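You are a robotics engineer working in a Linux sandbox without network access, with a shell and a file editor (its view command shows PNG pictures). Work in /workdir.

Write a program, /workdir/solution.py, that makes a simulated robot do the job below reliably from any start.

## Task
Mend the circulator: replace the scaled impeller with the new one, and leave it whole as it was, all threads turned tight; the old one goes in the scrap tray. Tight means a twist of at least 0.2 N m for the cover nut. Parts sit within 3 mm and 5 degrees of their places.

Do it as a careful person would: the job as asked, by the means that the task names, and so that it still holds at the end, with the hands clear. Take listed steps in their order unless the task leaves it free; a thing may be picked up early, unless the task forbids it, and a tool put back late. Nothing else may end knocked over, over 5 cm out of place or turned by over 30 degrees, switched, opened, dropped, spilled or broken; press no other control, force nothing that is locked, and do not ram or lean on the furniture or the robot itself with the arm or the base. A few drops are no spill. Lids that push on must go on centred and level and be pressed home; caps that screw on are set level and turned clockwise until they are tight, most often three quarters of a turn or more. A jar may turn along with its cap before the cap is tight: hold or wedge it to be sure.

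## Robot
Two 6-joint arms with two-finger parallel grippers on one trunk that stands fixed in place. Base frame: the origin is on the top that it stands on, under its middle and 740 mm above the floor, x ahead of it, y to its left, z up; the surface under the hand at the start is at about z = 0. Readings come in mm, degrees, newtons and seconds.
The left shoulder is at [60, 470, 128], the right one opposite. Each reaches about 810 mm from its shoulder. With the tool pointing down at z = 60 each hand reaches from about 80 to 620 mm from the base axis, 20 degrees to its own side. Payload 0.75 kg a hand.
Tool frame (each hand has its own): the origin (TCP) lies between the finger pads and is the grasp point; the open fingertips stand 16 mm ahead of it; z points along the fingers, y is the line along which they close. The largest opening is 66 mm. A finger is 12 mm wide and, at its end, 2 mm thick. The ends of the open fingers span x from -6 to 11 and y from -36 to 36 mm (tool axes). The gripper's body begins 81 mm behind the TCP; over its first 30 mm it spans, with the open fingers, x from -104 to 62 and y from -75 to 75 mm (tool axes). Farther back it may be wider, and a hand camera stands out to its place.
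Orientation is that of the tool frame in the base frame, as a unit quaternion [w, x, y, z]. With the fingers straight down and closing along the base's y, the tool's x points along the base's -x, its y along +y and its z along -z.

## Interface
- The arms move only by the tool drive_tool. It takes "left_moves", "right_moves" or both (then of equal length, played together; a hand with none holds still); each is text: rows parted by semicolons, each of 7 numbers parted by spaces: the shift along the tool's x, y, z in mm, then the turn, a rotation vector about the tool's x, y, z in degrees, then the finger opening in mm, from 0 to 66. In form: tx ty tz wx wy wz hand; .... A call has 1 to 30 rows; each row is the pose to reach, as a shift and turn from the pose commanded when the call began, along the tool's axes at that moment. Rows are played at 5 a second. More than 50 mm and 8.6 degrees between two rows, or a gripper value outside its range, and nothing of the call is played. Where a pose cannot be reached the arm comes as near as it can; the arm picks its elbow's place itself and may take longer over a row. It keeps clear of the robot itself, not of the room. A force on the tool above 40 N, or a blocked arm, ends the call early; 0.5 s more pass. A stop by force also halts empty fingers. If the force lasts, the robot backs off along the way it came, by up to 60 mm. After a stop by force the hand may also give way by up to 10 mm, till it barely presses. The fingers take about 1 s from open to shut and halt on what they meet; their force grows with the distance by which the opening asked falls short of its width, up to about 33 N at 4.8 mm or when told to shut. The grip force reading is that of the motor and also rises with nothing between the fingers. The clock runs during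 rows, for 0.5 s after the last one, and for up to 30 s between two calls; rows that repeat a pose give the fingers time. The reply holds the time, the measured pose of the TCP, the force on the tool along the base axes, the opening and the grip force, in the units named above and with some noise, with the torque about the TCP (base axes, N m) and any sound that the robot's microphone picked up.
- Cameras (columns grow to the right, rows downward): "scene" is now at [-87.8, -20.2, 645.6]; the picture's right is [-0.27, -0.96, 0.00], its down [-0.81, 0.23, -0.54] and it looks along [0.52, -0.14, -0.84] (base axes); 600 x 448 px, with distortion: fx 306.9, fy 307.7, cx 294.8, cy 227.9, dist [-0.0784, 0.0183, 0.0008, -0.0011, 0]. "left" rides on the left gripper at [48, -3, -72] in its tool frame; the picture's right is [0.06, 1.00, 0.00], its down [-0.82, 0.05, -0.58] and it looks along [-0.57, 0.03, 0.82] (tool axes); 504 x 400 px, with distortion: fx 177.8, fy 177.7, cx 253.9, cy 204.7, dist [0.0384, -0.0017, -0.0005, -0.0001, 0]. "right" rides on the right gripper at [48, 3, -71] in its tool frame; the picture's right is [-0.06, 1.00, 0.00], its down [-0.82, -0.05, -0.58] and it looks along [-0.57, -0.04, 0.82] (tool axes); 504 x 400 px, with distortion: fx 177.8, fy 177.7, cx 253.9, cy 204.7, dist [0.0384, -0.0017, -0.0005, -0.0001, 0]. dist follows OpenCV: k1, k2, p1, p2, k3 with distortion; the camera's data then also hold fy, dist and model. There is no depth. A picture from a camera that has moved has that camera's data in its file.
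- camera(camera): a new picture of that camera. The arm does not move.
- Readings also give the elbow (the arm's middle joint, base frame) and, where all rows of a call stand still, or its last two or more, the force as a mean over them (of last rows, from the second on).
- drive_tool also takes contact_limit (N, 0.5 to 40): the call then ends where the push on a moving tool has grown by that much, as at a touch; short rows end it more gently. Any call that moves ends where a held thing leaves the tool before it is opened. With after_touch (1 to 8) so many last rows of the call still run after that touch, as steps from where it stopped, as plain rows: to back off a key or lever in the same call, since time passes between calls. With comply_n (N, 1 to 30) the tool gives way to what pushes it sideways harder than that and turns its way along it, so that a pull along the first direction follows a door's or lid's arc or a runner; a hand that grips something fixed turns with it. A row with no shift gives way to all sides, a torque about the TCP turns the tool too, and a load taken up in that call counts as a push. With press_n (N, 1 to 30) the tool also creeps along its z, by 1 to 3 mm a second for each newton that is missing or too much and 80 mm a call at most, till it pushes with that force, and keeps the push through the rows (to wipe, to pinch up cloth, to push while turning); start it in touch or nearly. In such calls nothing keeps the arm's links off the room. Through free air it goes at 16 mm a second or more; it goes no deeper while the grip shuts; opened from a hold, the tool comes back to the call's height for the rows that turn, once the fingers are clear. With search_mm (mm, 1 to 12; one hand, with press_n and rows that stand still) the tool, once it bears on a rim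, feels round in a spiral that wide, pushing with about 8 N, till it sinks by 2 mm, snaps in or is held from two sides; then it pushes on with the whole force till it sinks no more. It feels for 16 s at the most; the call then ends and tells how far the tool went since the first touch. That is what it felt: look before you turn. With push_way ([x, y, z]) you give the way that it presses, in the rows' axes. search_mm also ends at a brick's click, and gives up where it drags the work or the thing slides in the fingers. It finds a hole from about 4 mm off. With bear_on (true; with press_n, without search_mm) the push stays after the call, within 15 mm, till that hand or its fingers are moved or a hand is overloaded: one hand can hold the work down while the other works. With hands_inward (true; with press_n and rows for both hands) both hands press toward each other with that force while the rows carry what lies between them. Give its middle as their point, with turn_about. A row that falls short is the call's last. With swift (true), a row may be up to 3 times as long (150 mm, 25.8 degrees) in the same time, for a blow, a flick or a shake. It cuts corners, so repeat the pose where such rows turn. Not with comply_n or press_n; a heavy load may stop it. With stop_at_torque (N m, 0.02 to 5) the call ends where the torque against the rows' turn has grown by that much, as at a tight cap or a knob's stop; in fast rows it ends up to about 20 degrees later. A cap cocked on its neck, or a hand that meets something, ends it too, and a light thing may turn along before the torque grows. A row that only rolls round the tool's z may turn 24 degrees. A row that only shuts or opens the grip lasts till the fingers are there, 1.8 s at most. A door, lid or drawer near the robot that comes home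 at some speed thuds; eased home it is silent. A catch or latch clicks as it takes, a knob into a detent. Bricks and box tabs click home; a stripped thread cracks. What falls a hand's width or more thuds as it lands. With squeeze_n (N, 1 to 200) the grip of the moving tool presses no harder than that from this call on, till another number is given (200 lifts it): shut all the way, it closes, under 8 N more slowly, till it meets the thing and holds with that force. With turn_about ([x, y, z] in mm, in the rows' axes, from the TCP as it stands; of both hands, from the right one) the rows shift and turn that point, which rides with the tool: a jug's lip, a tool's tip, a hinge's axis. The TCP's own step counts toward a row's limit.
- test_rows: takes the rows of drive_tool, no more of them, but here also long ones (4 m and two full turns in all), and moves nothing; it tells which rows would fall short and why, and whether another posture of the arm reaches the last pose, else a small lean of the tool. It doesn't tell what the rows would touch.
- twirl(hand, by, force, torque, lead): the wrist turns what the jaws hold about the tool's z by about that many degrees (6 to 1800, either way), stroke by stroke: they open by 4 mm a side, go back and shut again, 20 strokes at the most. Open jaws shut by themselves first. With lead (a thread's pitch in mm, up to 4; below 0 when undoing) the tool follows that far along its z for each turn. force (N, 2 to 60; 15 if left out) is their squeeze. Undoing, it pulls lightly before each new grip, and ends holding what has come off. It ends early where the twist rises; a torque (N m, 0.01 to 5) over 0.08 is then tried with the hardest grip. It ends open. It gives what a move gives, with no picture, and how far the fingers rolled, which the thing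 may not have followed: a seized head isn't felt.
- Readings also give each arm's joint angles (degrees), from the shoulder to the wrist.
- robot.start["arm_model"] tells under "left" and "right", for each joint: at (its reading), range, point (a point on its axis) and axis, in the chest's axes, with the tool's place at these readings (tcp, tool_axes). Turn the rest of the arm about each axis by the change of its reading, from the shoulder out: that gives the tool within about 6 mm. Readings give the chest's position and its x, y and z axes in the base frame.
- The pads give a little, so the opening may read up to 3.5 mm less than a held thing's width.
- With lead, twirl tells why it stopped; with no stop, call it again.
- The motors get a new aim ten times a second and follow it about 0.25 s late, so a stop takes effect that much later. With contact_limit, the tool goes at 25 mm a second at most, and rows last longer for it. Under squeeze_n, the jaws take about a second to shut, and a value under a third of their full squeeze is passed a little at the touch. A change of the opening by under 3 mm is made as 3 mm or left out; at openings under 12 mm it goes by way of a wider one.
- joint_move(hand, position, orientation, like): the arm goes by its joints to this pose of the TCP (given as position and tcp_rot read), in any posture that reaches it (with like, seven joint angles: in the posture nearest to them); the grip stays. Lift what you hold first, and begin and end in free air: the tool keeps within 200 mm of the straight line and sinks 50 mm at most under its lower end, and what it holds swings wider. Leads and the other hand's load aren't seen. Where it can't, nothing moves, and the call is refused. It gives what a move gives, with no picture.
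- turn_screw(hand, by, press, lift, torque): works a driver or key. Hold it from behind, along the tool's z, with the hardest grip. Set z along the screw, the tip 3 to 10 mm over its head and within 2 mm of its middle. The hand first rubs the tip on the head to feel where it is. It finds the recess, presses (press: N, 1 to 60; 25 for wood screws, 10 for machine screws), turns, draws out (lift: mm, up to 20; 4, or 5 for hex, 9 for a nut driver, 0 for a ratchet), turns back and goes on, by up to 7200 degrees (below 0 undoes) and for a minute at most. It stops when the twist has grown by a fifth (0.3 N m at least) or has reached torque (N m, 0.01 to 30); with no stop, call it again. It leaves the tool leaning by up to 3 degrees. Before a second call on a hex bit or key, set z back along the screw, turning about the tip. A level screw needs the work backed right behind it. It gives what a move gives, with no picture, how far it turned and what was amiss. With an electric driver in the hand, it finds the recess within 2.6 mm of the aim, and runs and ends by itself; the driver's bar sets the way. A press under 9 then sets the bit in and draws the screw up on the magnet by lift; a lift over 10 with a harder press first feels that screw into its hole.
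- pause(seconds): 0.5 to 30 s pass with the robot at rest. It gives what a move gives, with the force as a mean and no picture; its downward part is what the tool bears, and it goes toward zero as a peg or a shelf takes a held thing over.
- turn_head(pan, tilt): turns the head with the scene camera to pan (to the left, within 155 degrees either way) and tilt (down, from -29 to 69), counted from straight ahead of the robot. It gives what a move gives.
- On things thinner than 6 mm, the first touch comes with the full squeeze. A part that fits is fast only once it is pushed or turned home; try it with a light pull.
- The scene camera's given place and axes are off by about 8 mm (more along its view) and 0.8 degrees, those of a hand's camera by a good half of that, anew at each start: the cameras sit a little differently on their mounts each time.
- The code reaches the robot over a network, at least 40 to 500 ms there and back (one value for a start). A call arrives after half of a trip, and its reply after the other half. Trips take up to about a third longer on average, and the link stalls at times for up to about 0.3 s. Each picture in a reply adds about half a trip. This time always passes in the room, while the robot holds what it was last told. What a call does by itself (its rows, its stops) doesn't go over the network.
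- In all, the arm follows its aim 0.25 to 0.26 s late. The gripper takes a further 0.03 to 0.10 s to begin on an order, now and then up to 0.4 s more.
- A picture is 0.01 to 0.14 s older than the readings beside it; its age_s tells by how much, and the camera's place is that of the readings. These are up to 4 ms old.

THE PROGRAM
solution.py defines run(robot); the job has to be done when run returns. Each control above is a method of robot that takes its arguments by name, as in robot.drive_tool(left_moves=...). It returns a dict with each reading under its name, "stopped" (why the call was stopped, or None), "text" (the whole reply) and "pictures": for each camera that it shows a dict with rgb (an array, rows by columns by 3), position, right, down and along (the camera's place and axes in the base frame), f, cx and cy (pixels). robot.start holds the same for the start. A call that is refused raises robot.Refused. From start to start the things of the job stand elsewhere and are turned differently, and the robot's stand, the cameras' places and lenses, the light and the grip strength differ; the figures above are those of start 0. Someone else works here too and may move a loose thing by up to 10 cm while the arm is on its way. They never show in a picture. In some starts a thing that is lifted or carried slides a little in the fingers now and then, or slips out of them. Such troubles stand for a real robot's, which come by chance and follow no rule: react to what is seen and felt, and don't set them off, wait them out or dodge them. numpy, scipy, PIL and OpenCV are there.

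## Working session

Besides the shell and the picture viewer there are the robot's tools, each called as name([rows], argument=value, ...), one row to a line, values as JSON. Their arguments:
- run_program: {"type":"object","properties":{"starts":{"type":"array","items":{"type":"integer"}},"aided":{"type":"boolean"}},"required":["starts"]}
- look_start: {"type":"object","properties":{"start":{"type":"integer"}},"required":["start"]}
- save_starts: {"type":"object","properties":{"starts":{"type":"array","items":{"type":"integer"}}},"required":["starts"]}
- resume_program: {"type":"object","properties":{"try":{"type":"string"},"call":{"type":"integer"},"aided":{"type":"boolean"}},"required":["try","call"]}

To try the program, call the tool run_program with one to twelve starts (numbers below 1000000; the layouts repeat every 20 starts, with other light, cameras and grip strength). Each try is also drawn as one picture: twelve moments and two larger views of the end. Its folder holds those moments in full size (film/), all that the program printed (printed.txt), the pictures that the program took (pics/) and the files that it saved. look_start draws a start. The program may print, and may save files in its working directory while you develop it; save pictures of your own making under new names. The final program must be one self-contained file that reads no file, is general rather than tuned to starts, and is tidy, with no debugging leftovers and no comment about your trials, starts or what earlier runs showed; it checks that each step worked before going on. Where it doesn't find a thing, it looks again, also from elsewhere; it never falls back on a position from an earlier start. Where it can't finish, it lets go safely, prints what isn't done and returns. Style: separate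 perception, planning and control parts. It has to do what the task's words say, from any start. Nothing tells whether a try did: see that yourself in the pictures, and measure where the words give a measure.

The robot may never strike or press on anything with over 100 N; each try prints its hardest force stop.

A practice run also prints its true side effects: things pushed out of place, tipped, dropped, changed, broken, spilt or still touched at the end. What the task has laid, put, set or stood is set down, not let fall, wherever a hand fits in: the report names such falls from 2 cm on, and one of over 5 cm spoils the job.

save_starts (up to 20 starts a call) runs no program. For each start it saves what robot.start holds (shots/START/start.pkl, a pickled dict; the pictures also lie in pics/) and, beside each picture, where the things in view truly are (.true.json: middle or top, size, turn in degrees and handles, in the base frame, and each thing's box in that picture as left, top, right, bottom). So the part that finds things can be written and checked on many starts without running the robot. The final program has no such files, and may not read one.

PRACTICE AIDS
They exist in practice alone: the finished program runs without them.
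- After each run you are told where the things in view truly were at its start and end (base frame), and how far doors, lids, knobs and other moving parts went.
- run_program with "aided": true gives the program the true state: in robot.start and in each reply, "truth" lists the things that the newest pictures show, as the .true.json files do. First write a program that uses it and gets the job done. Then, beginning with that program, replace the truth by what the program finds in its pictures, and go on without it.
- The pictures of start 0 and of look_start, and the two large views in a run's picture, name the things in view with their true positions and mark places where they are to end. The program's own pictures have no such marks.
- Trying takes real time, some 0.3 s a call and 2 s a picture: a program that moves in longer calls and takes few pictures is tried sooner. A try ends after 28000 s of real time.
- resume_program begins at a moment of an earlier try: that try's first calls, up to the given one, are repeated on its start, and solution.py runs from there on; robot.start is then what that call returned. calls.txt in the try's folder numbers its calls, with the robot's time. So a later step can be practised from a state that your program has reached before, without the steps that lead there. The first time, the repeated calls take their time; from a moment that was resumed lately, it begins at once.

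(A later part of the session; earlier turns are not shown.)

```bash
cd /workdir; cat dev/p0_geom.py dev/p1*.py
```

```text
"""Mends the circulator: nuts and cover off, scaled impeller to the scrap tray, new impeller in,
cover back on, nuts turned tight.

The head camera finds things roughly. The hand cameras then match wire models of the pump and its
parts, which also tells where a hand truly is. Every step is checked, and repeated where it failed.
"""

import cv2
import numpy as np
from scipy.spatial.transform import Rotation

# ======================================================================================
# Geometry. Poses are 4x4 matrices, lengths are in mm and angles in degrees.
# ======================================================================================

UP = np.array([0.0, 0.0, 1.0])
FINGERS_DOWN = np.diag([-1.0, 1.0, -1.0])


def rot(vector):
    return Rotation.from_rotvec(np.radians(vector)).as_matrix()


def rot_vector(matrix):
    return np.degrees(Rotation.from_matrix(matrix).as_rotvec())


def pose(position=(0, 0, 0), rotation=None):
    T = np.eye(4)
    T[:3, 3] = position
    if rotation is not None:
        T[:3, :3] = rotation
    return T


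def upright(position, yaw=0.0):
    return pose(position, rot([0, 0, yaw]))


def pointing_down(position, yaw):
    return pose(position, rot([0, 0, yaw]) @ FINGERS_DOWN)


def inverse(T):
    return np.linalg.inv(T)


def rigid(T):
    """T without the rounding errors that long products leave in it."""
    return pose(T[:3, 3], Rotation.from_matrix(T[:3, :3]).as_matrix())


def apply(T, points):
    return np.asarray(points, float) @ T[:3, :3].T + T[:3, 3]


def shifted(T, shift):
    return pose(T[:3, 3] + shift, T[:3, :3])


def turned(T, turn, about):
    """T turned by a rotation vector about a point, both in T's parent frame."""
    R = rot(turn)
    return pose(R @ (T[:3, 3] - about) + about, R @ T[:3, :3])


def difference(a, b):
    """The shift and turn that take pose b to pose a."""
    return np.r_[a[:3, 3] - b[:3, 3], rot_vector(a[:3, :3] @ b[:3, :3].T)]


def yaw_of(T):
    """Heading of an upright thing or of a hand that points down (both keep y level)."""
    return np.degrees(np.arctan2(-T[0, 1], T[1, 1]))


def wrap(angle, period=360.0):
    return (angle + period / 2) % period - period / 2


def norm(vector):
    return float(np.linalg.norm(vector))


def angle_between(a, b):
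    return np.degrees(np.arctan2(norm(np.cross(a, b)), np.dot(a, b)))


def turn_onto(a, b):
    """The smallest rotation vector that takes direction a to direction b."""
    axis = np.cross(a, b)
    return axis / max(norm(axis), 1e-9) * angle_between(a, b)


# ======================================================================================
# Perception, part 1: pictures, wire models, and fitting a model's edges to a picture.
# ======================================================================================

class View:
    """A picture with its lens; `pose` is the camera's place as the robot reads it."""

    def __init__(self, picture):
        self.rgb = np.ascontiguousarray(picture["rgb"])
        self.height, self.width = self.rgb.shape[:2]
        axes = np.array([picture["right"], picture["down"], picture["along"]], float).T
        self.pose = pose(picture["position"], Rotation.from_matrix(axes).as_matrix())
        self.focal = np.array([picture["f"], picture.get("fy", picture["f"])], float)
        self.centre = np.array([picture["cx"], picture["cy"]], float)
        self.dist = np.array(picture.get("dist", np.zeros(5)), float)
        self.hidden = np.zeros((self.height, self.width), bool)
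        tone = np.sqrt(self.rgb.astype(np.float32) / 255 + 0.02)
        self.tone = cv2.GaussianBlur(tone, (0, 0), 0.7)
        self.grad_x = cv2.Sobel(self.tone, cv2.CV_32F, 1, 0, scale=1 / 8)
        self.grad_y = cv2.Sobel(self.tone, cv2.CV_32F, 0, 1, scale=1 / 8)

    def project(self, points):
        """Pixels of points in the camera's frame."""
        depth = np.maximum(points[..., 2], 1.0)
        x, y = np.clip(points[..., 0] / depth, -2.5, 2.5), np.clip(points[..., 1] / depth, -2.5, 2.5)
        k1, k2, p1, p2, k3 = self.dist
        r2 = x * x + y * y
        held = np.minimum(r2, 4.0)
        gain = 1 + held * (k1 + held * (k2 + held * k3))
        u = x * gain + 2 * p1 * x * y + p2 * (r2 + 2 * x * x)
        v = y * gain + p1 * (r2 + 2 * y * y) + 2 * p2 * x * y
        return np.stack([u, v], -1) * self.focal + self.centre

    def rays(self, pixels):
        """Directions in the camera's frame through pixels."""
        ideal = (np.asarray(pixels, float).reshape(-1, 2) - self.centre) / self.focal
        flat = cv2.undistortPoints(ideal[:, None], np.eye(3), self.dist)[:, 0]
        return np.c_[flat, np.ones(len(flat))]

    def hide(self, polygon):
        mask = cv2.fillPoly(np.zeros(self.hidden.shape, np.uint8), [np.round(polygon).astype(np.int32)], 1)
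        self.hidden |= cv2.dilate(mask, np.ones((7, 7), np.uint8)) > 0

    def shows(self, pixels, border=3):
        u, v = np.round(pixels[..., 0]).astype(int), np.round(pixels[..., 1]).astype(int)
        inside = (u >= border) & (u < self.width - border) & (v >= border) & (v < self.height - border)
        return inside & ~self.hidden[np.clip(v, 0, self.height - 1), np.clip(u, 0, self.width - 1)]

    def sample(self, image, pixels):
        grid = np.asarray(pixels, np.float32)
        flat = grid.reshape(-1, grid.shape[-2], 2)
        values = cv2.remap(image, flat[..., 0], flat[..., 1], cv2.INTER_LINEAR,
                           borderMode=cv2.BORDER_REPLICATE)
        return values.reshape(grid.shape[:-1] + image.shape[2:])

    def edge_strength(self, pixels, normals):
        """Colour contrast across each normal, less what runs along the edge."""
        gx, gy = self.sample(self.grad_x, pixels), self.sample(self.grad_y, pixels)
        nx, ny = normals[..., 0, None], normals[..., 1, None]
        across = np.linalg.norm(gx * nx + gy * ny, axis=-1)
        along = np.linalg.norm(gy * nx - gx * ny, axis=-1)
        return across, along


class Model:
    """Edges that a thing shows, and the upright solids that hide them. An edge with a `drop`
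    tops a wall of that height; only the wall's outline counts, so on the near side its foot."""

    def __init__(self):
        self.points, self.tangents = np.zeros((0, 3)), np.zeros((0, 3))
        self.drops, self.labels = np.zeros(0), np.zeros(0, object)
        self.cylinders, self.boxes, self.flanks = [], [], []

    def circle(self, label, centre, radius, step=1.5, drop=0.0):
        a = np.linspace(0, 2 * np.pi, max(12, int(2 * np.pi * round(radius) / step)), endpoint=False)
        ring = np.c_[np.cos(a), np.sin(a), 0 * a]
        self._add(label, centre + radius * ring, np.cross(UP, ring), drop)

    def path(self, label, corners, count, drop=0.0):
        """Straight edges through the corners, counter-clockwise as seen from above."""
        share = (np.arange(count)[:, None] + 0.5) / count
        corners = np.array(corners, float)
        for start, end in zip(corners[:-1], corners[1:]):
            way = (end - start) / norm(end - start)
            self._add(label, start + share * (end - start), np.tile(way, (count, 1)), drop)

    def rectangle(self, label, low, high, z, count, drop=0.0):
        (x0, y0), (x1, y1) = low, high
        self.path(label, [(x0, y0, z), (x1, y0, z), (x1, y1, z), (x0, y1, z), (x0, y0, z)], count, drop)

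    def cylinder(self, xy, radius, z0, z1, flank=None):
        """A solid; with a label for `flank`, its two upright outline edges are fitted too."""
        self.cylinders.append((xy[0], xy[1], radius, z0, z1))
        if flank:
            self.flanks.append((flank, xy[0], xy[1], radius, z0, z1))

    def box(self, low, high):
        self.boxes.append((np.array(low, float), np.array(high, float)))

    def include(self, other, at):
        """Adds another model's edges and round solids, shifted to a point."""
        x, y, z = at
        self._add(other.labels, other.points + at, other.tangents, other.drops)
        self.cylinders += [(a + x, b + y, radius, z0 + z, z1 + z) for a, b, radius, z0, z1 in other.cylinders]

    def _add(self, label, points, tangents, drop):
        self.points, self.tangents = np.vstack([self.points, points]), np.vstack([self.tangents, tangents])
        self.drops = np.r_[self.drops, np.full(len(points), drop)]
        self.labels = np.r_[self.labels, np.full(len(points), label, object)]

    def edges(self, eye):
        """All edge points, with tangents and labels, for an eye in the model's frame."""
        facing = ((eye - self.points) * np.cross(self.tangents, UP)).sum(1) > 0
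        points, tangents, labels = [self.points - np.outer(self.drops * facing, UP)], [self.tangents], [self.labels]
        for label, x, y, radius, z0, z1 in self.flanks:
            away = eye[:2] - (x, y)
            spread = np.arccos(min(1.0, radius / max(norm(away), 1e-6)))
            heights = np.linspace(z0, z1, max(2, round((z1 - z0) / 2.5)) + 2)[1:-1]
            for a in np.arctan2(away[1], away[0]) + np.array([-spread, spread]):
                points.append((x + radius * np.cos(a), y + radius * np.sin(a), 0) + np.outer(heights, UP))
                tangents.append(np.tile(UP, (len(heights), 1)))
                labels.append(np.full(len(heights), label, object))
        return np.vstack(points), np.vstack(tangents), np.concatenate(labels)

    def blocks(self, eye, points, margin=-0.15):
        """Which points lie behind one of the solids, each grown by the margin."""
        ray = eye - points
        ray = np.where(np.abs(ray) < 1e-9, 1e-9, ray)
        blocked = np.zeros(len(points), bool)
        square = ray[:, 0] ** 2 + ray[:, 1] ** 2
        for x, y, radius, z0, z1 in self.cylinders:
            off = points[:, :2] - (x, y)
            half = (off * ray[:, :2]).sum(1)
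            root = half ** 2 - square * ((off ** 2).sum(1) - (radius + margin) ** 2)
            reach = np.sqrt(np.maximum(root, 0))
            a, b = (z0 - margin - points[:, 2]) / ray[:, 2], (z1 + margin - points[:, 2]) / ray[:, 2]
            enter = np.maximum(np.maximum((-half - reach) / square, np.minimum(a, b)), 0)
            leave = np.minimum(np.minimum((-half + reach) / square, np.maximum(a, b)), 1)
            blocked |= (root > 0) & (enter < leave)
        for low, high in self.boxes:
            a, b = (low - margin - points) / ray, (high + margin - points) / ray
            blocked |= np.maximum(np.minimum(a, b).max(1), 0) < np.minimum(np.maximum(a, b).min(1), 1)
        return blocked


def visible_edges(view, model, T, others=()):
    """The model's edges in sight at the pose T (camera from model); `others` may hide them."""
    eye = inverse(T)[:3, 3]
    points, tangents, labels = model.edges(eye)
    seen = apply(T, points)
    keep = ~model.blocks(eye, points) & view.shows(view.project(seen)) & (seen[:, 2] > 15)
    for other, place in others:
        back = inverse(place)
        keep &= ~other.blocks(back[:3, 3], apply(back, seen), margin=1.5)
    return points[keep], tangents[keep], labels[keep]


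def edge_pixels(view, T, points, tangents):
    seen = apply(T, points)
    pixels = view.project(seen)
    along = view.project(seen + 0.1 * tangents @ T[:3, :3].T) - pixels
    along /= np.maximum(np.linalg.norm(along, axis=1, keepdims=True), 1e-9)
    return pixels, np.c_[-along[:, 1], along[:, 0]]


EDGE_FLOOR = 0.012


def edge_offsets(view, pixels, normals, reach):
    """Offset along each normal to the likeliest edge within reach, and its weight."""
    steps = np.arange(-reach - 1, reach + 1.01, 0.5)
    across, along = view.edge_strength(pixels[:, None] + steps[:, None] * normals[:, None], normals[:, None])
    left, mid, right = across[:, :-2], across[:, 1:-1], across[:, 2:]
    peak = (mid >= left) & (mid > right) & (mid > EDGE_FLOOR) & (along[:, 1:-1] < 0.8 * mid)
    merit = peak * mid / (mid + 3 * EDGE_FLOOR) * np.exp(-0.5 * (steps[1:-1] / (0.6 * reach + 0.3)) ** 2)
    best, row = merit.argmax(1), np.arange(len(pixels))
    a, b, c = left[row, best], mid[row, best], right[row, best]
    offset = steps[1:-1][best] + 0.25 * (a - c) / np.minimum(a - 2 * b + c, -1e-9) * peak[row, best]
    return offset, peak[row, best] * b / (b + 2 * EDGE_FLOOR)


class Fit:
    """A model's pose in the camera's frame, and how well the picture bears it out."""

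    def __init__(self, T, hits=np.zeros(0, bool), labels=np.zeros(0, object), spread=np.eye(6) * 1e4):
        self.T, self.hits, self.labels, self.spread = T, hits, labels, spread
        self.count = int(hits.sum())
        self.score = self.count / (len(hits) + 5)

    def share(self, label):
        chosen = self.labels == label
        return self.hits[chosen].sum() / (chosen.sum() + 2)


def fit_edges(view, model, T, pivot, slack, prior=None, others=(), reaches=(5, 3, 2, 1.5, 1.5), axes=None):
    """Refines T. `slack` holds how far the prior may be off: three shifts and three turns
    about the pivot (a point of the model), along `axes` (by default the model's own)."""
    prior = T if prior is None else prior
    axes = prior[:3, :3] if axes is None else axes
    stiffness = np.diag(1 / np.square(slack))
    for reach in reaches:
        points, tangents, labels = visible_edges(view, model, T, others)
        if len(points) < 8:
            return Fit(T)
        pixels, normals = edge_pixels(view, T, points, tangents)
        offsets, weights = edge_offsets(view, pixels, normals, reach)
        targets = pixels + offsets[:, None] * normals
        for _ in range(3):
            seen, about = apply(T, points), apply(T, pivot)
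            pixels = view.project(seen)
            errors = ((targets - pixels) * normals).sum(1)
            slope = np.stack([((view.project(seen + 0.01 * e) - pixels) * normals).sum(1) / 0.01
                              for e in np.eye(3)], 1)
            jacobian = np.c_[slope @ axes, np.radians(np.cross(seen - about, slope)) @ axes]
            trust = 0.5 * weights / (1 + (errors / (0.3 * reach)) ** 2)
            drift = np.r_[(about - apply(prior, pivot)) @ axes, rot_vector(T[:3, :3] @ prior[:3, :3].T) @ axes]
            normal = jacobian.T @ (trust[:, None] * jacobian) + stiffness
            step = np.linalg.solve(normal, jacobian.T @ (trust * errors) - stiffness @ drift)
            T = shifted(turned(T, axes @ step[3:], about), axes @ step[:3])
    return Fit(T, (weights > 0) & (np.abs(errors) < 0.9), labels, np.linalg.inv(normal))


def best_shifts(view, model, T, pivot, radius, others=(), count=3):
    """Poses that slide T across the picture, up to `radius` pixels, to where edges agree best."""
    points, tangents, _ = visible_edges(view, model, T, others)
    if len(points) < 8:
        return []
    thin = max(1, len(points) // 160)
    pixels, normals = edge_pixels(view, T, points[::thin], tangents[::thin])
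    steps = np.arange(-radius, radius + 0.1, 1.5)
    grid = np.stack(np.meshgrid(steps, steps), -1).reshape(-1, 2)
    across, along = view.edge_strength(pixels[:, None] + grid, normals[:, None])
    merit = (np.maximum(across - along, 0) / (across + 2 * EDGE_FLOOR)).mean(0).astype(np.float32)
    merit = merit.reshape(len(steps), -1)
    peaks = np.flatnonzero(merit >= cv2.dilate(merit, np.ones((5, 5), np.uint8)))
    about = apply(T, pivot)
    middle = view.project(about)
    found = []
    for i in peaks[np.argsort(-merit.flat[peaks])][:count]:
        ray = view.rays(middle + grid[i])[0]
        found.append((merit.flat[i], turned(T, turn_onto(about, ray), np.zeros(3))))
    return found
```

```bash
cd /workdir; cat dev/p2*.py dev/p3*.py
```

```text
# ======================================================================================
# Perception, part 2: the shapes and colours of the fingers, the circulator and its parts.
# The pump's frame stands on the table under the shaft, x towards the outlet, y along the
# studs. A part's frame lies in the middle of its underside.
# ======================================================================================

STUD_Y, STUD_TOP, SHAFT_TOP, RIM_Z = 56.0, 129.0, 112.0, 106.0
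THREAD_PITCH, THREAD_LENGTH = 1.0, 6.0
THREAD_ANGLE = 360 * THREAD_LENGTH / THREAD_PITCH
TRAY_HALF, TRAY_FLOOR, TRAY_RIM = np.array([70.0, 55.0]), 4.0, 30.0
FINGER_TIP = 16.0


def finger_corners(width, side):
    """The near and far corners of a fingertip, and a point up the edge from each."""
    corners = np.array([(15.57, 17.65, -20), (8.35, 0.42, 17.09), (-1.42, 0.03, 16.03), (-14.58, 3.72, -20)])
    return corners * (1, side, 1) + (0, side * width / 2, 0)


def finger_model(width):
    model = Model()
    for side in (1, -1):
        near_root, near, far, far_root = finger_corners(width, side)
        model.path("finger", [near, near_root], 30)
        model.path("finger", [near, far], 10)
        model.path("finger", [far, far_root], 30)
    return model


def add_ears(model, z, thickness):
    for side in (1, -1):
        corners = np.array([(10.9, 42, z), (10.9, 67.2, z), (-10.9, 67.2, z), (-10.9, 42, z)])
        model.path("ear", corners * (side, side, 1), 12, drop=thickness)


def pump_model():
    model = Model()
    model.rectangle("plate", (-55.6, -65.5), (55.6, 65.5), 3.7, 40, drop=3.7)
    for x in (44.5, -44.5):
        for y in (54.9, -54.9):
            model.circle("washer", (x, y, 4.6), 7.35, 2)
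    model.cylinder((0, 0), 41, 5, 80)
    model.box((-45.4, -22.1, 25), (-20, 22.1, 55))
    model.rectangle("terminal", (-45.4, -22.1), (-20, 22.1), 55, 10)
    model.box((20, -32, 84), (75, -8, RIM_Z - 1))
    model.cylinder((0, 0), 41.6, 81.7, RIM_Z, "housing")
    model.circle("housing", (0, 0, 81.7), 41.6, 2.5)
    for radius in (28.9, 33.1, 36.0, 41.6):
        model.circle("rim", (0, 0, RIM_Z), radius, 2.5)
    model.box((-10.9, -67, 96.3), (10.9, 67, 104.5))
    add_ears(model, 104.6, 8.4)
    model.circle("shaft", (0, 0, SHAFT_TOP), 2.75, 1)
    for side in (1, -1):
        model.circle("stud", (0, side * STUD_Y, STUD_TOP - 0.4), 2.0)
        model.cylinder((0, side * STUD_Y), 3.05, 113, STUD_TOP - 2, "stud")
    return model


def nut_model():
    model = Model()
    model.cylinder((0, 0), 13.5, 6.7, 14.5, "knurl")
    model.cylinder((0, 0), 12.6, 6.7, 16)
    model.cylinder((0, 0), 7.5, 0, 6.7)
    model.circle("top", (0, 0, 16), 12.6, 1.2)
    model.circle("knurl", (0, 0, 6.7), 13.5, 1.2)
    model.circle("bore", (0, 0, 16), 3.2, 1)
    return model


def cover_model():
    model = Model()
    model.cylinder((0, 0), 13.3, 8.6, 36, "pipe")
    for radius, z in ((13.3, 36), (10.25, 36), (13.3, 8.6)):
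        model.circle("pipe", (0, 0, z), radius)
    model.circle("glass", (0, 0, 8), 42, 2.5, drop=8)
    add_ears(model, 8, 8)
    for side in (1, -1):
        model.circle("ear", (0, side * STUD_Y, 8), 3.95)
    return model


def impeller_model():
    model = Model()
    model.cylinder((0, 0), 8.05, 10, 26, "hub")
    model.cylinder((0, 0), 25.8, 0.3, 3)
    model.circle("hub", (0, 0, 26), 8.05, 1.2)
    model.circle("bore", (0, 0, 26), 4.1, 1)
    model.circle("disc", (0, 0, 3.4), 26, 2, drop=3)
    return model


def hull_model(rims):
    """A bare hull of level circles, given by radius and height."""
    model = Model()
    for radius, z in rims:
        model.circle("hull", (0, 0, z), radius, 4)
    return model


def resting_impellers(tilts, headings):
    """An impeller's hull as it rests in each of these ways, with its disc's middle over the origin."""
    points = hull_model([(26, -1.5), (26, 1.5), (22.5, 9.5), (8, 24.5)]).points
    hulls = [points @ rot([0, -tilt, 0]).T for tilt in tilts]
    hulls = [hull - UP * hull[:, 2].min() for hull in hulls]
    return np.array([[hull @ rot([0, 0, heading]).T for heading in headings] for hull in hulls])


def patch(half_x, half_y, at=(0, 0), step=2.0):
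    """Points that fill a rectangle."""
    x, y = np.meshgrid(*(np.linspace(-h, h, int(2 * h / step) + 1) for h in (half_x, half_y)))
    return np.c_[x.ravel(), y.ravel()] + at


def ring(inner, outer, at=(0, 0), step=2.0):
    points = patch(outer, outer, step=step)
    radius = np.hypot(*points.T)
    return points[(radius >= inner) & (radius <= outer)] + at


def band(inner, outer, step=2.0):
    """Points between two rectangles, given by their half sizes."""
    points = patch(*outer, step=step)
    return points[(np.abs(points) >= inner).any(1)]


def mirrored(points):
    return np.vstack([points * (x, y) for x in (1, -1) for y in (1, -1)])


# A thing's signs: which stuff shows at which height and where, as seen from above.
PUMP_SIGNS = [("grey", 4, band((46, 56), (52, 62))), ("table", 0, band((64, 74), (74, 84))),
              ("blue", 50, ring(0, 45)), ("thing", RIM_Z, ring(0, 38)),
              ("thing", RIM_Z, mirrored(patch(6, 10, (0, STUD_Y))))]
OUTLET_SIGN = ("brass", 95, patch(10, 8, (64, -20)))
TRAY_SIGNS = [("red", TRAY_RIM, band(TRAY_HALF - 14, TRAY_HALF - 3)), ("red", TRAY_RIM, patch(*TRAY_HALF)),
              ("not red", TRAY_RIM, band(TRAY_HALF + 3, TRAY_HALF + 14))]
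TRAY_YAWS = range(0, 180, 10)


class Kind:
    """A sort of part. `grip` is the height of the TCP over its underside when it is held and
    `width` the opening then; `seat` is the height of its underside in the pump, `pin` that of
    the tip of the shaft or stud that it goes on; `yaws` are the headings that differ. A part that
    slides in the fingers hangs at most `hang` below the TCP."""

    def __init__(self, model, signs, radius, height, grip, width, seat, pin, yaws=(0,)):
        self.model, self.signs, self.radius, self.height = model, signs, radius, height
        self.grip, self.width, self.seat, self.pin, self.yaws = grip, width, seat, pin, yaws
        self.opening, self.hang = min(width + 18, 66), height + FINGER_TIP
        self.pivot = UP * height / 2


NUT = Kind(nut_model(), [("grey", 14, ring(0, 10)), ("ground", 8, ring(22, 30))],
           radius=13, height=16, grip=21, width=24.5, seat=114, pin=STUD_TOP)
COVER = Kind(cover_model(), [("grey", 6, ring(14, 37)), ("grey", 6, mirrored(patch(7, 9, (0, 54)))),
                             ("ground", 4, mirrored(np.vstack([patch(6, 8, (26, 56)), patch(5, 12, (54, 12))])))],
             radius=68, height=36, grip=29, width=26, seat=RIM_Z, pin=STUD_TOP, yaws=range(0, 180, 10))
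NEW_IMPELLER = Kind(impeller_model(), [("brass", 6, ring(0, 22)), ("thing", 6, ring(14, 22)),
                                       ("ground", 3, ring(33, 42))],
                    radius=26, height=26, grip=30, width=15, seat=92, pin=SHAFT_TOP)
OLD_IMPELLER = Kind(impeller_model(), [("grey", 6, ring(0, 14)), ("grey", 6, ring(14, 22)),
                                       ("not grey", 3, ring(33, 42))],
                    radius=26, height=26, grip=30, width=15, seat=92, pin=SHAFT_TOP)
# The scaled impeller after it has tipped over. It is held across the level diameter of its disc, its y.
TIPPED = Kind(hull_model([(20, 0), (28, 22), (20, 44)]), [("scale", 20, ring(0, 10)), ("not scale", 20, ring(35, 42))],
              radius=28, height=52, grip=27, width=51, seat=92, pin=SHAFT_TOP)
RESTING_TILTS, RESTING_HEADINGS = (0, 90, 137, 180), range(0, 360, 4)
RESTING_HULLS = resting_impellers(RESTING_TILTS, RESTING_HEADINGS)
BARE_PUMP, WHOLE_PUMP = pump_model(), pump_model()
WHOLE_PUMP.include(COVER.model, (0, 0, COVER.seat))
WHOLE_PUMP.include(NUT.model, (0, STUD_Y, NUT.seat))
WHOLE_PUMP.include(NUT.model, (0, -STUD_Y, NUT.seat))


# ======================================================================================
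# Perception, part 3: finding things, roughly by their colours and finely by their edges.
# ======================================================================================

def ramp(values, none, full):
    return np.clip((values - none) / (full - none), 0, 1)


class Plan:
    """A picture laid out on level planes round a point, its colours judged against the table's."""

    CELL = 3.0

    def __init__(self, view, camera, centre, half):
        self.view, self.camera = view, camera
        self.xy = np.stack(np.meshgrid(*(c + np.arange(-h, h + 1, self.CELL) for c, h in zip(centre, half)),
                                       indexing="ij"), -1)
        logs = np.log(cv2.GaussianBlur(view.rgb.astype(np.float32), (0, 0), 0.8) + 8)
        self.colour = np.dstack([logs.mean(2), logs[..., 0] - logs[..., 1], logs[..., 2] - logs[..., 1]])
        self.layers, self.table = {}, np.zeros(3, np.float32)
        colour, seen = self.layer(0)
        if seen.any():
            self.table = self.commonest(colour[seen])

    @staticmethod
    def commonest(colours):
        counts, reds, blues = np.histogram2d(colours[:, 1], colours[:, 2], 50, ((-0.2, 0.35), (-0.5, 0.05)))
        i, j = np.unravel_index(cv2.GaussianBlur(counts, (0, 0), 1.5).argmax(), counts.shape)
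        off = np.abs(colours[:, 1:] - (reds[i], blues[j])).max(1)
        return np.median(colours[off <= off.min() + 0.06], 0)

    def layer(self, z):
        if z not in self.layers:
            seen = apply(inverse(self.camera), np.dstack([self.xy, np.full(self.xy.shape[:2], z)]))
            pixels = self.view.project(seen)
            self.layers[z] = self.view.sample(self.colour, pixels), self.view.shows(pixels) & (seen[..., 2] > 20)
        return self.layers[z]

    def likeness(self, name, colour):
        """How much colours look like a stuff, from 0 to 1."""
        light, red, blue = np.moveaxis(colour - self.table, -1, 0)
        cool = blue - red
        table = ramp(np.abs(cool), 0.14, 0.07) * ramp(np.abs(red), 0.1, 0.05) * ramp(light, -1.3, -0.9)
        tray = ramp(red, 0.15, 0.35) * ramp(blue, -0.12, 0.02)
        kinds = {"table": table, "thing": 1 - table, "red": tray, "ground": np.maximum(table, tray),
                 "blue": ramp(cool, 0.55, 0.8), "scale": ramp(red, -0.04, -0.13),
                 "grey": ramp(cool, 0.05, 0.12) * ramp(red, 0.15, 0.05),
                 "brass": ramp(blue, -0.1, -0.25) * ramp(red, 0.55, 0.4)}
        return 1 - kinds[name[4:]] if name.startswith("not ") else kinds[name]

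    def stuff(self, name, z):
        """Each cell's likeness to a stuff at height z, and which cells are seen."""
        colour, seen = self.layer(z)
        return self.likeness(name, colour), seen

    def silhouettes(self, name, point):
        """The pixels of the patch of a stuff that shows at a point, with its colour judged ever more strictly."""
        likeness = self.likeness(name, self.colour) * ~self.view.hidden
        pixels = self.view.project(apply(inverse(self.camera), point + np.pad(ring(0, 16), ((0, 0), (0, 1)))))
        u, v = np.round(pixels[self.view.shows(pixels)]).astype(int).T
        for least in (0.33, 0.66, 0.99):
            mask = (likeness > least).astype(np.uint8)
            for operation in (cv2.MORPH_CLOSE, cv2.MORPH_OPEN):
                mask = cv2.morphologyEx(mask, operation, np.ones((3, 3), np.uint8))
            labels = cv2.connectedComponents(mask)[1]
            votes = np.bincount(labels[v, u], minlength=2)[1:]
            if votes.max() > len(pixels) / 10:
                yield np.argwhere(labels == votes.argmax() + 1)[:, ::-1]

    def share(self, values, seen, points):
        """For each cell, the mean value at the points round it; unseen ones count for little."""
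        cells = np.round(points / self.CELL).astype(int)
        reach = np.abs(cells).max()
        kernel = np.zeros((2 * reach + 1, 2 * reach + 1), np.float32)
        np.add.at(kernel, tuple((cells + reach).T), 1 / len(cells))
        total, weight = (cv2.filter2D(a.astype(np.float32), -1, kernel, borderType=cv2.BORDER_CONSTANT)
                         for a in (values * seen, seen))
        return np.maximum(total, 0) / (0.8 * weight + 0.2)

    def rate(self, sign, T):
        """How well one sign holds for a thing at the pose T."""
        name, z, points = sign
        values, seen = self.stuff(name, round(z + T[2, 3]))
        cells = np.round((points @ T[:2, :2].T + T[:2, 3] - self.xy[0, 0]) / self.CELL).astype(int)
        at = tuple(np.clip(cells, 0, np.array(seen.shape) - 1).T)
        return float((values * seen)[at].sum() / (seen[at].sum() + 1))

    def spot(self, signs, yaws=(0,), taken=(), near=None, radius=np.inf, count=1):
        """The likeliest upright poses of a thing with these signs, as (score, pose), best first, within
        a radius of the pose `near`. `taken` lists (xy, radius) of places where it cannot be."""
        maps = [self.stuff(name, z) for name, z, _ in signs]
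        scores = np.array([np.prod([self.share(*found, points @ rot([0, 0, yaw])[:2, :2].T)
                                    for found, (_, _, points) in zip(maps, signs)], 0) for yaw in yaws])
        best, found = scores.max(0) ** (1 / len(signs)), []
        if near is not None:
            best[np.linalg.norm(self.xy - near[:2, 3], axis=-1) > radius] = 0
        for _ in range(count):
            for xy, reach in [*taken, *((T[:2, 3], 30) for _, T in found)]:
                best[np.linalg.norm(self.xy - xy, axis=-1) < reach] = 0
            i, j = np.unravel_index(cv2.GaussianBlur(best, (0, 0), 1).argmax(), best.shape)
            found.append((float(best[i, j]), upright((*self.xy[i, j], 0), yaws[scores[:, i, j].argmax()])))
        return found


def find_mount(view, width, given):
    """The tool's pose in the hand camera's frame, from the outline of the open fingers."""
    model = finger_model(width)
    points, tangents, _ = (a[::2] for a in model.edges(np.zeros(3)))
    trials = [shifted(given, (x, y, z)) for x in range(-12, 13, 2) for y in range(-14, 15, 2)
              for z in range(-21, 22, 3)]
    merit = []
    for T in trials:
        pixels, normals = edge_pixels(view, T, points, tangents)
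        step = view.sample(view.tone, pixels + 4 * normals) - view.sample(view.tone, pixels - 4 * normals)
        merit.append(np.minimum(np.abs(step.sum(-1)), 0.6)[view.shows(pixels)].sum())
    fits = [fit_edges(view, model, trials[i], (0, 0, 16), (6, 6, 6, 0.5, 0.5, 0.5), given,
                      reaches=(6, 4, 3, 2, 1.5)) for i in np.argsort(merit)[::-1][:6]]
    return max(fits, key=lambda fit: fit.score)


def hide_fingers(view, mount, width):
    for side in (1, -1):
        corners = finger_corners(width, side)
        corners[3] += (corners[3] - corners[2]) * 0.8
        outline = view.project(apply(mount, corners))
        rim = view.width if side > 0 else 0
        polygon = np.vstack([[rim, view.height + 400], [rim, outline[0, 1] - 3], outline,
                             [outline[3, 0], view.height + 400]])
        view.hide(polygon)


def hide_part(view, kind, T):
    view.hide(cv2.convexHull(view.project(apply(T, kind.model.points)).astype(np.float32))[:, 0])


def fit_near(view, model, prior, pivot, slack, radius, nudges=((0, 0, 0, 0),), others=(), count=3):
    """The best fit within `radius` pixels of the prior. Each nudge is a further pose to start
    from: a rise and a rotation vector in the model's frame."""
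    seeds = [prior @ turned(pose(UP * rise), turn, pivot) for rise, *turn in nudges]
    shifts = [s for T in seeds for s in best_shifts(view, model, T, pivot, radius, others, 2)]
    starts = [prior] + [T for _, T in sorted(shifts, key=lambda s: -s[0])[:count]]
    best = max((fit_edges(view, model, T, pivot, slack, prior, others) for T in starts), key=lambda fit: fit.score)
    again = fit_edges(view, model, best.T, pivot, slack, prior, others, (4, 2, 1.5, 1.5))
    return max(best, again, key=lambda fit: fit.score)


def fit_pump(view, prior, parts, others, wide=False):
    """The pump's pose in the camera's frame, searched near the prior or widely round it. It is partly
    hidden by `parts`, with poses in its own frame, and by `others`, with poses in the camera's."""
    others = [*others, *((model, prior @ place) for model, place in parts)]
    if not wide:
        return fit_near(view, BARE_PUMP, prior, UP * 100, (5, 5, 5, 1.5, 1.5, 1.5), 12, others=others)
    nudges = [(rise, x, y, yaw) for rise in (-14, 0, 14) for yaw in (-5, 0, 5)
              for x, y in ((0, 0), (4, 0), (-4, 0), (0, 4), (0, -4))]
    return fit_near(view, BARE_PUMP, prior, UP * 100, (15, 15, 15, 4, 4, 4), 36, nudges, others, 8)


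def shows_pump(fit):
    return fit.score > 0.62 and fit.count > 120


def search_pump(view, prior, parts, others, radius):
    """Wide fits from ever farther round the prior, up to a radius, until one is clearly right."""
    offsets, best = ring(0, 60, step=30), Fit(prior)
    for x, y in sorted(offsets[np.hypot(*offsets.T) <= radius], key=norm):
        found = Fit(prior @ pose((x, y, 0)))
        for wide in (True, True, False):
            found = max(found, fit_pump(view, found.T, parts, others, wide), key=lambda fit: fit.score)
        best = max(best, found, key=lambda fit: fit.score * shows_pump(fit))
        if best.score > 0.75:
            break
    return best


def find_pump(plan):
    """The pose of the assembled pump from a plan of the whole table, or None."""
    found = []
    for score, rough in plan.spot(PUMP_SIGNS, range(0, 180, 30), count=2):
        seeds = [inverse(plan.camera) @ upright(rough[:3, 3], yaw) for yaw in range(0, 180, 9)]
        shifts = [s for T in seeds for s in best_shifts(plan.view, WHOLE_PUMP, T, UP * 60, 22, count=1)]
        for _, T in sorted(shifts, key=lambda s: -s[0])[:8]:
            T = plan.camera @ T
            prior = inverse(plan.camera) @ upright(apply(T, UP * 60) * (1, 1, 0), yaw_of(T))
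            fit = fit_near(plan.view, WHOLE_PUMP, prior, UP * 60, (20, 20, 3, 0.5, 0.5, 10), 6)
            found.append((score * fit.score, plan.camera @ fit.T))
    score, T = max(found, key=lambda f: f[0], default=(0, None))
    if score < 0.25:
        return None
    both_ways = [upright(apply(T, UP * 60) * (1, 1, 0), yaw_of(T) + yaw) for yaw in (0, 180)]
    return max(both_ways, key=lambda T: plan.rate(OUTLET_SIGN, T))


def with_ears(view, kind, fit):
    """A fit that misses the cover's ears is turned to where they are; without them it counts for nothing."""
    if kind is not COVER or fit.share("ear") > 0.5:
        return fit
    trials = [fit_edges(view, kind.model, fit.T @ upright((0, 0, 0), yaw), kind.pivot, (2, 2, 1.5, 1, 1, 5))
              for yaw in range(-90, 90, 5)]
    best = max(trials, key=lambda trial: trial.score)
    return best if best.share("ear") > 0.45 else Fit(fit.T)


def fit_standing(view, kind, prior, radius=12):
    """A part that stands upright near the prior, in the camera's frame."""
    nudges = [(0, 0, 0, yaw) for yaw in ((-6, 0, 6) if kind is COVER else (0,))]
    slack = (8, 8, 3, 1, 1, 10 if kind is COVER else 0.1)
    return with_ears(view, kind, fit_near(view, kind.model, prior, kind.pivot, slack, radius, nudges))


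def fit_held(view, kind, prior):
    """A part between the fingers, where it may have slid or tipped, in the camera's frame."""
    twist = 3 if kind is COVER else 0.1
    fit = fit_near(view, kind.model, prior, kind.pivot, (2, 2, 1.5, 1, 1, twist), 6)
    drops = np.arange(0, kind.hang - kind.grip + 1, 3.5)
    nudges = [(-drop, 0, tip, 0) for drop in drops for tip in (-12, -6, 0, 6, 12)]
    slid = fit_near(view, kind.model, prior, kind.pivot, (5, 5, 10, 6, 6, twist), 15, nudges, count=5)
    change = difference(slid.T, fit.T)
    distinct = norm(change[:3]) > 2 or norm(change[3:]) > 4
    return with_ears(view, kind, slid if slid.score > fit.score + (0.04 if distinct else 0.2) else fit)


def fit_fallen(view, kind, pump):
    """An impeller that has fallen back into the pump or lies on top of it, in the camera's frame."""
    slack, places = (15, 15, 3, 8, 8, 0.1), [(0, 0, kind.seat), *((x, y, RIM_Z + 3) for x, y in ring(0, 60, step=20))]
    fits = [fit_near(view, kind.model, pump @ pose(place), UP * 3, slack, 18, count=2) for place in places]
    leans = [(0, x, y, 0) for x, y in ring(0, 10, step=5)]
    fits = [fit_near(view, kind.model, fit.T, UP * 3, slack, 3, leans, count=5)
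            for fit in [fits[0], *sorted(fits, key=lambda fit: -fit.score)[:4]]]
    return max(fits, key=lambda fit: fit.score * fit.share("bore"))


def fit_resting(plan, pixels, at):
    """How an impeller near a point rests so as to fill a silhouette: the misfit, its tilt and its pose."""
    ways, back = np.array([rot([0, 0, angle])[:2, 0] for angle in range(0, 360, 12)]), inverse(plan.camera)
    extents, terms = (pixels @ ways.T).max(0), np.c_[ways, np.ones(len(ways))]
    for _ in range(3):
        excess = extents - (plan.view.project(apply(back, RESTING_HULLS + at)) @ ways.T).max(2)
        shifts = excess @ np.linalg.pinv(terms).T
        misfit = np.abs(excess - shifts @ terms.T).mean(-1) + 0.2 * np.abs(shifts[..., 2])
        tilt, heading = np.unravel_index(misfit.argmin(), misfit.shape)
        middle = plan.view.project(apply(back, at + UP * 20)) + shifts[tilt, heading, :2]
        eye, ray = plan.camera[:3, 3], plan.camera[:3, :3] @ plan.view.rays(middle)[0]
        at = eye + ray * (at[2] + 20 - eye[2]) / ray[2] - UP * 20
    print('misfit',(100*misfit.min(1)/extents.mean()).round(1),RESTING_HEADINGS[heading],at) #DBG
    return misfit.min() / extents.mean(), RESTING_TILTS[tilt], upright(at, RESTING_HEADINGS[heading])


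def fit_lying(plan, kind, near, radius):
    """How well a part that lies on a surface near a pose fits the picture, and its pose then."""
    if kind is TIPPED:
        fits = [fit_resting(plan, pixels, near[:3, 3]) for pixels in plan.silhouettes("scale", near[:3, 3] + UP * 20)]
        misfit, tilt, place = min(fits, key=lambda fit: fit[0], default=(1, 0, near))
        return (1 - 10 * misfit if tilt else 0.0), place
    fit = fit_standing(plan.view, kind, inverse(plan.camera) @ near, radius)
    return fit.score, plan.camera @ fit.T


def find_part(plan, kind, taken, last, radius):
    """The place in a plan whose colours and outline are most like a part's, and a score for it."""
    best = 0.0, None
    for colour, rough in plan.spot(kind.signs, kind.yaws, taken, last, radius, count=4):
        if colour > max(best[0], 0.6):
            (outline, T), before = fit_lying(plan, kind, rough, 6), 0 if last is None else yaw_of(last)
            place = upright(T[:3, 3] * (1, 1, 0), before + wrap(yaw_of(T) - before, 180))
            best = max(best, (colour * outline, place), key=lambda found: found[0])
    return best
```

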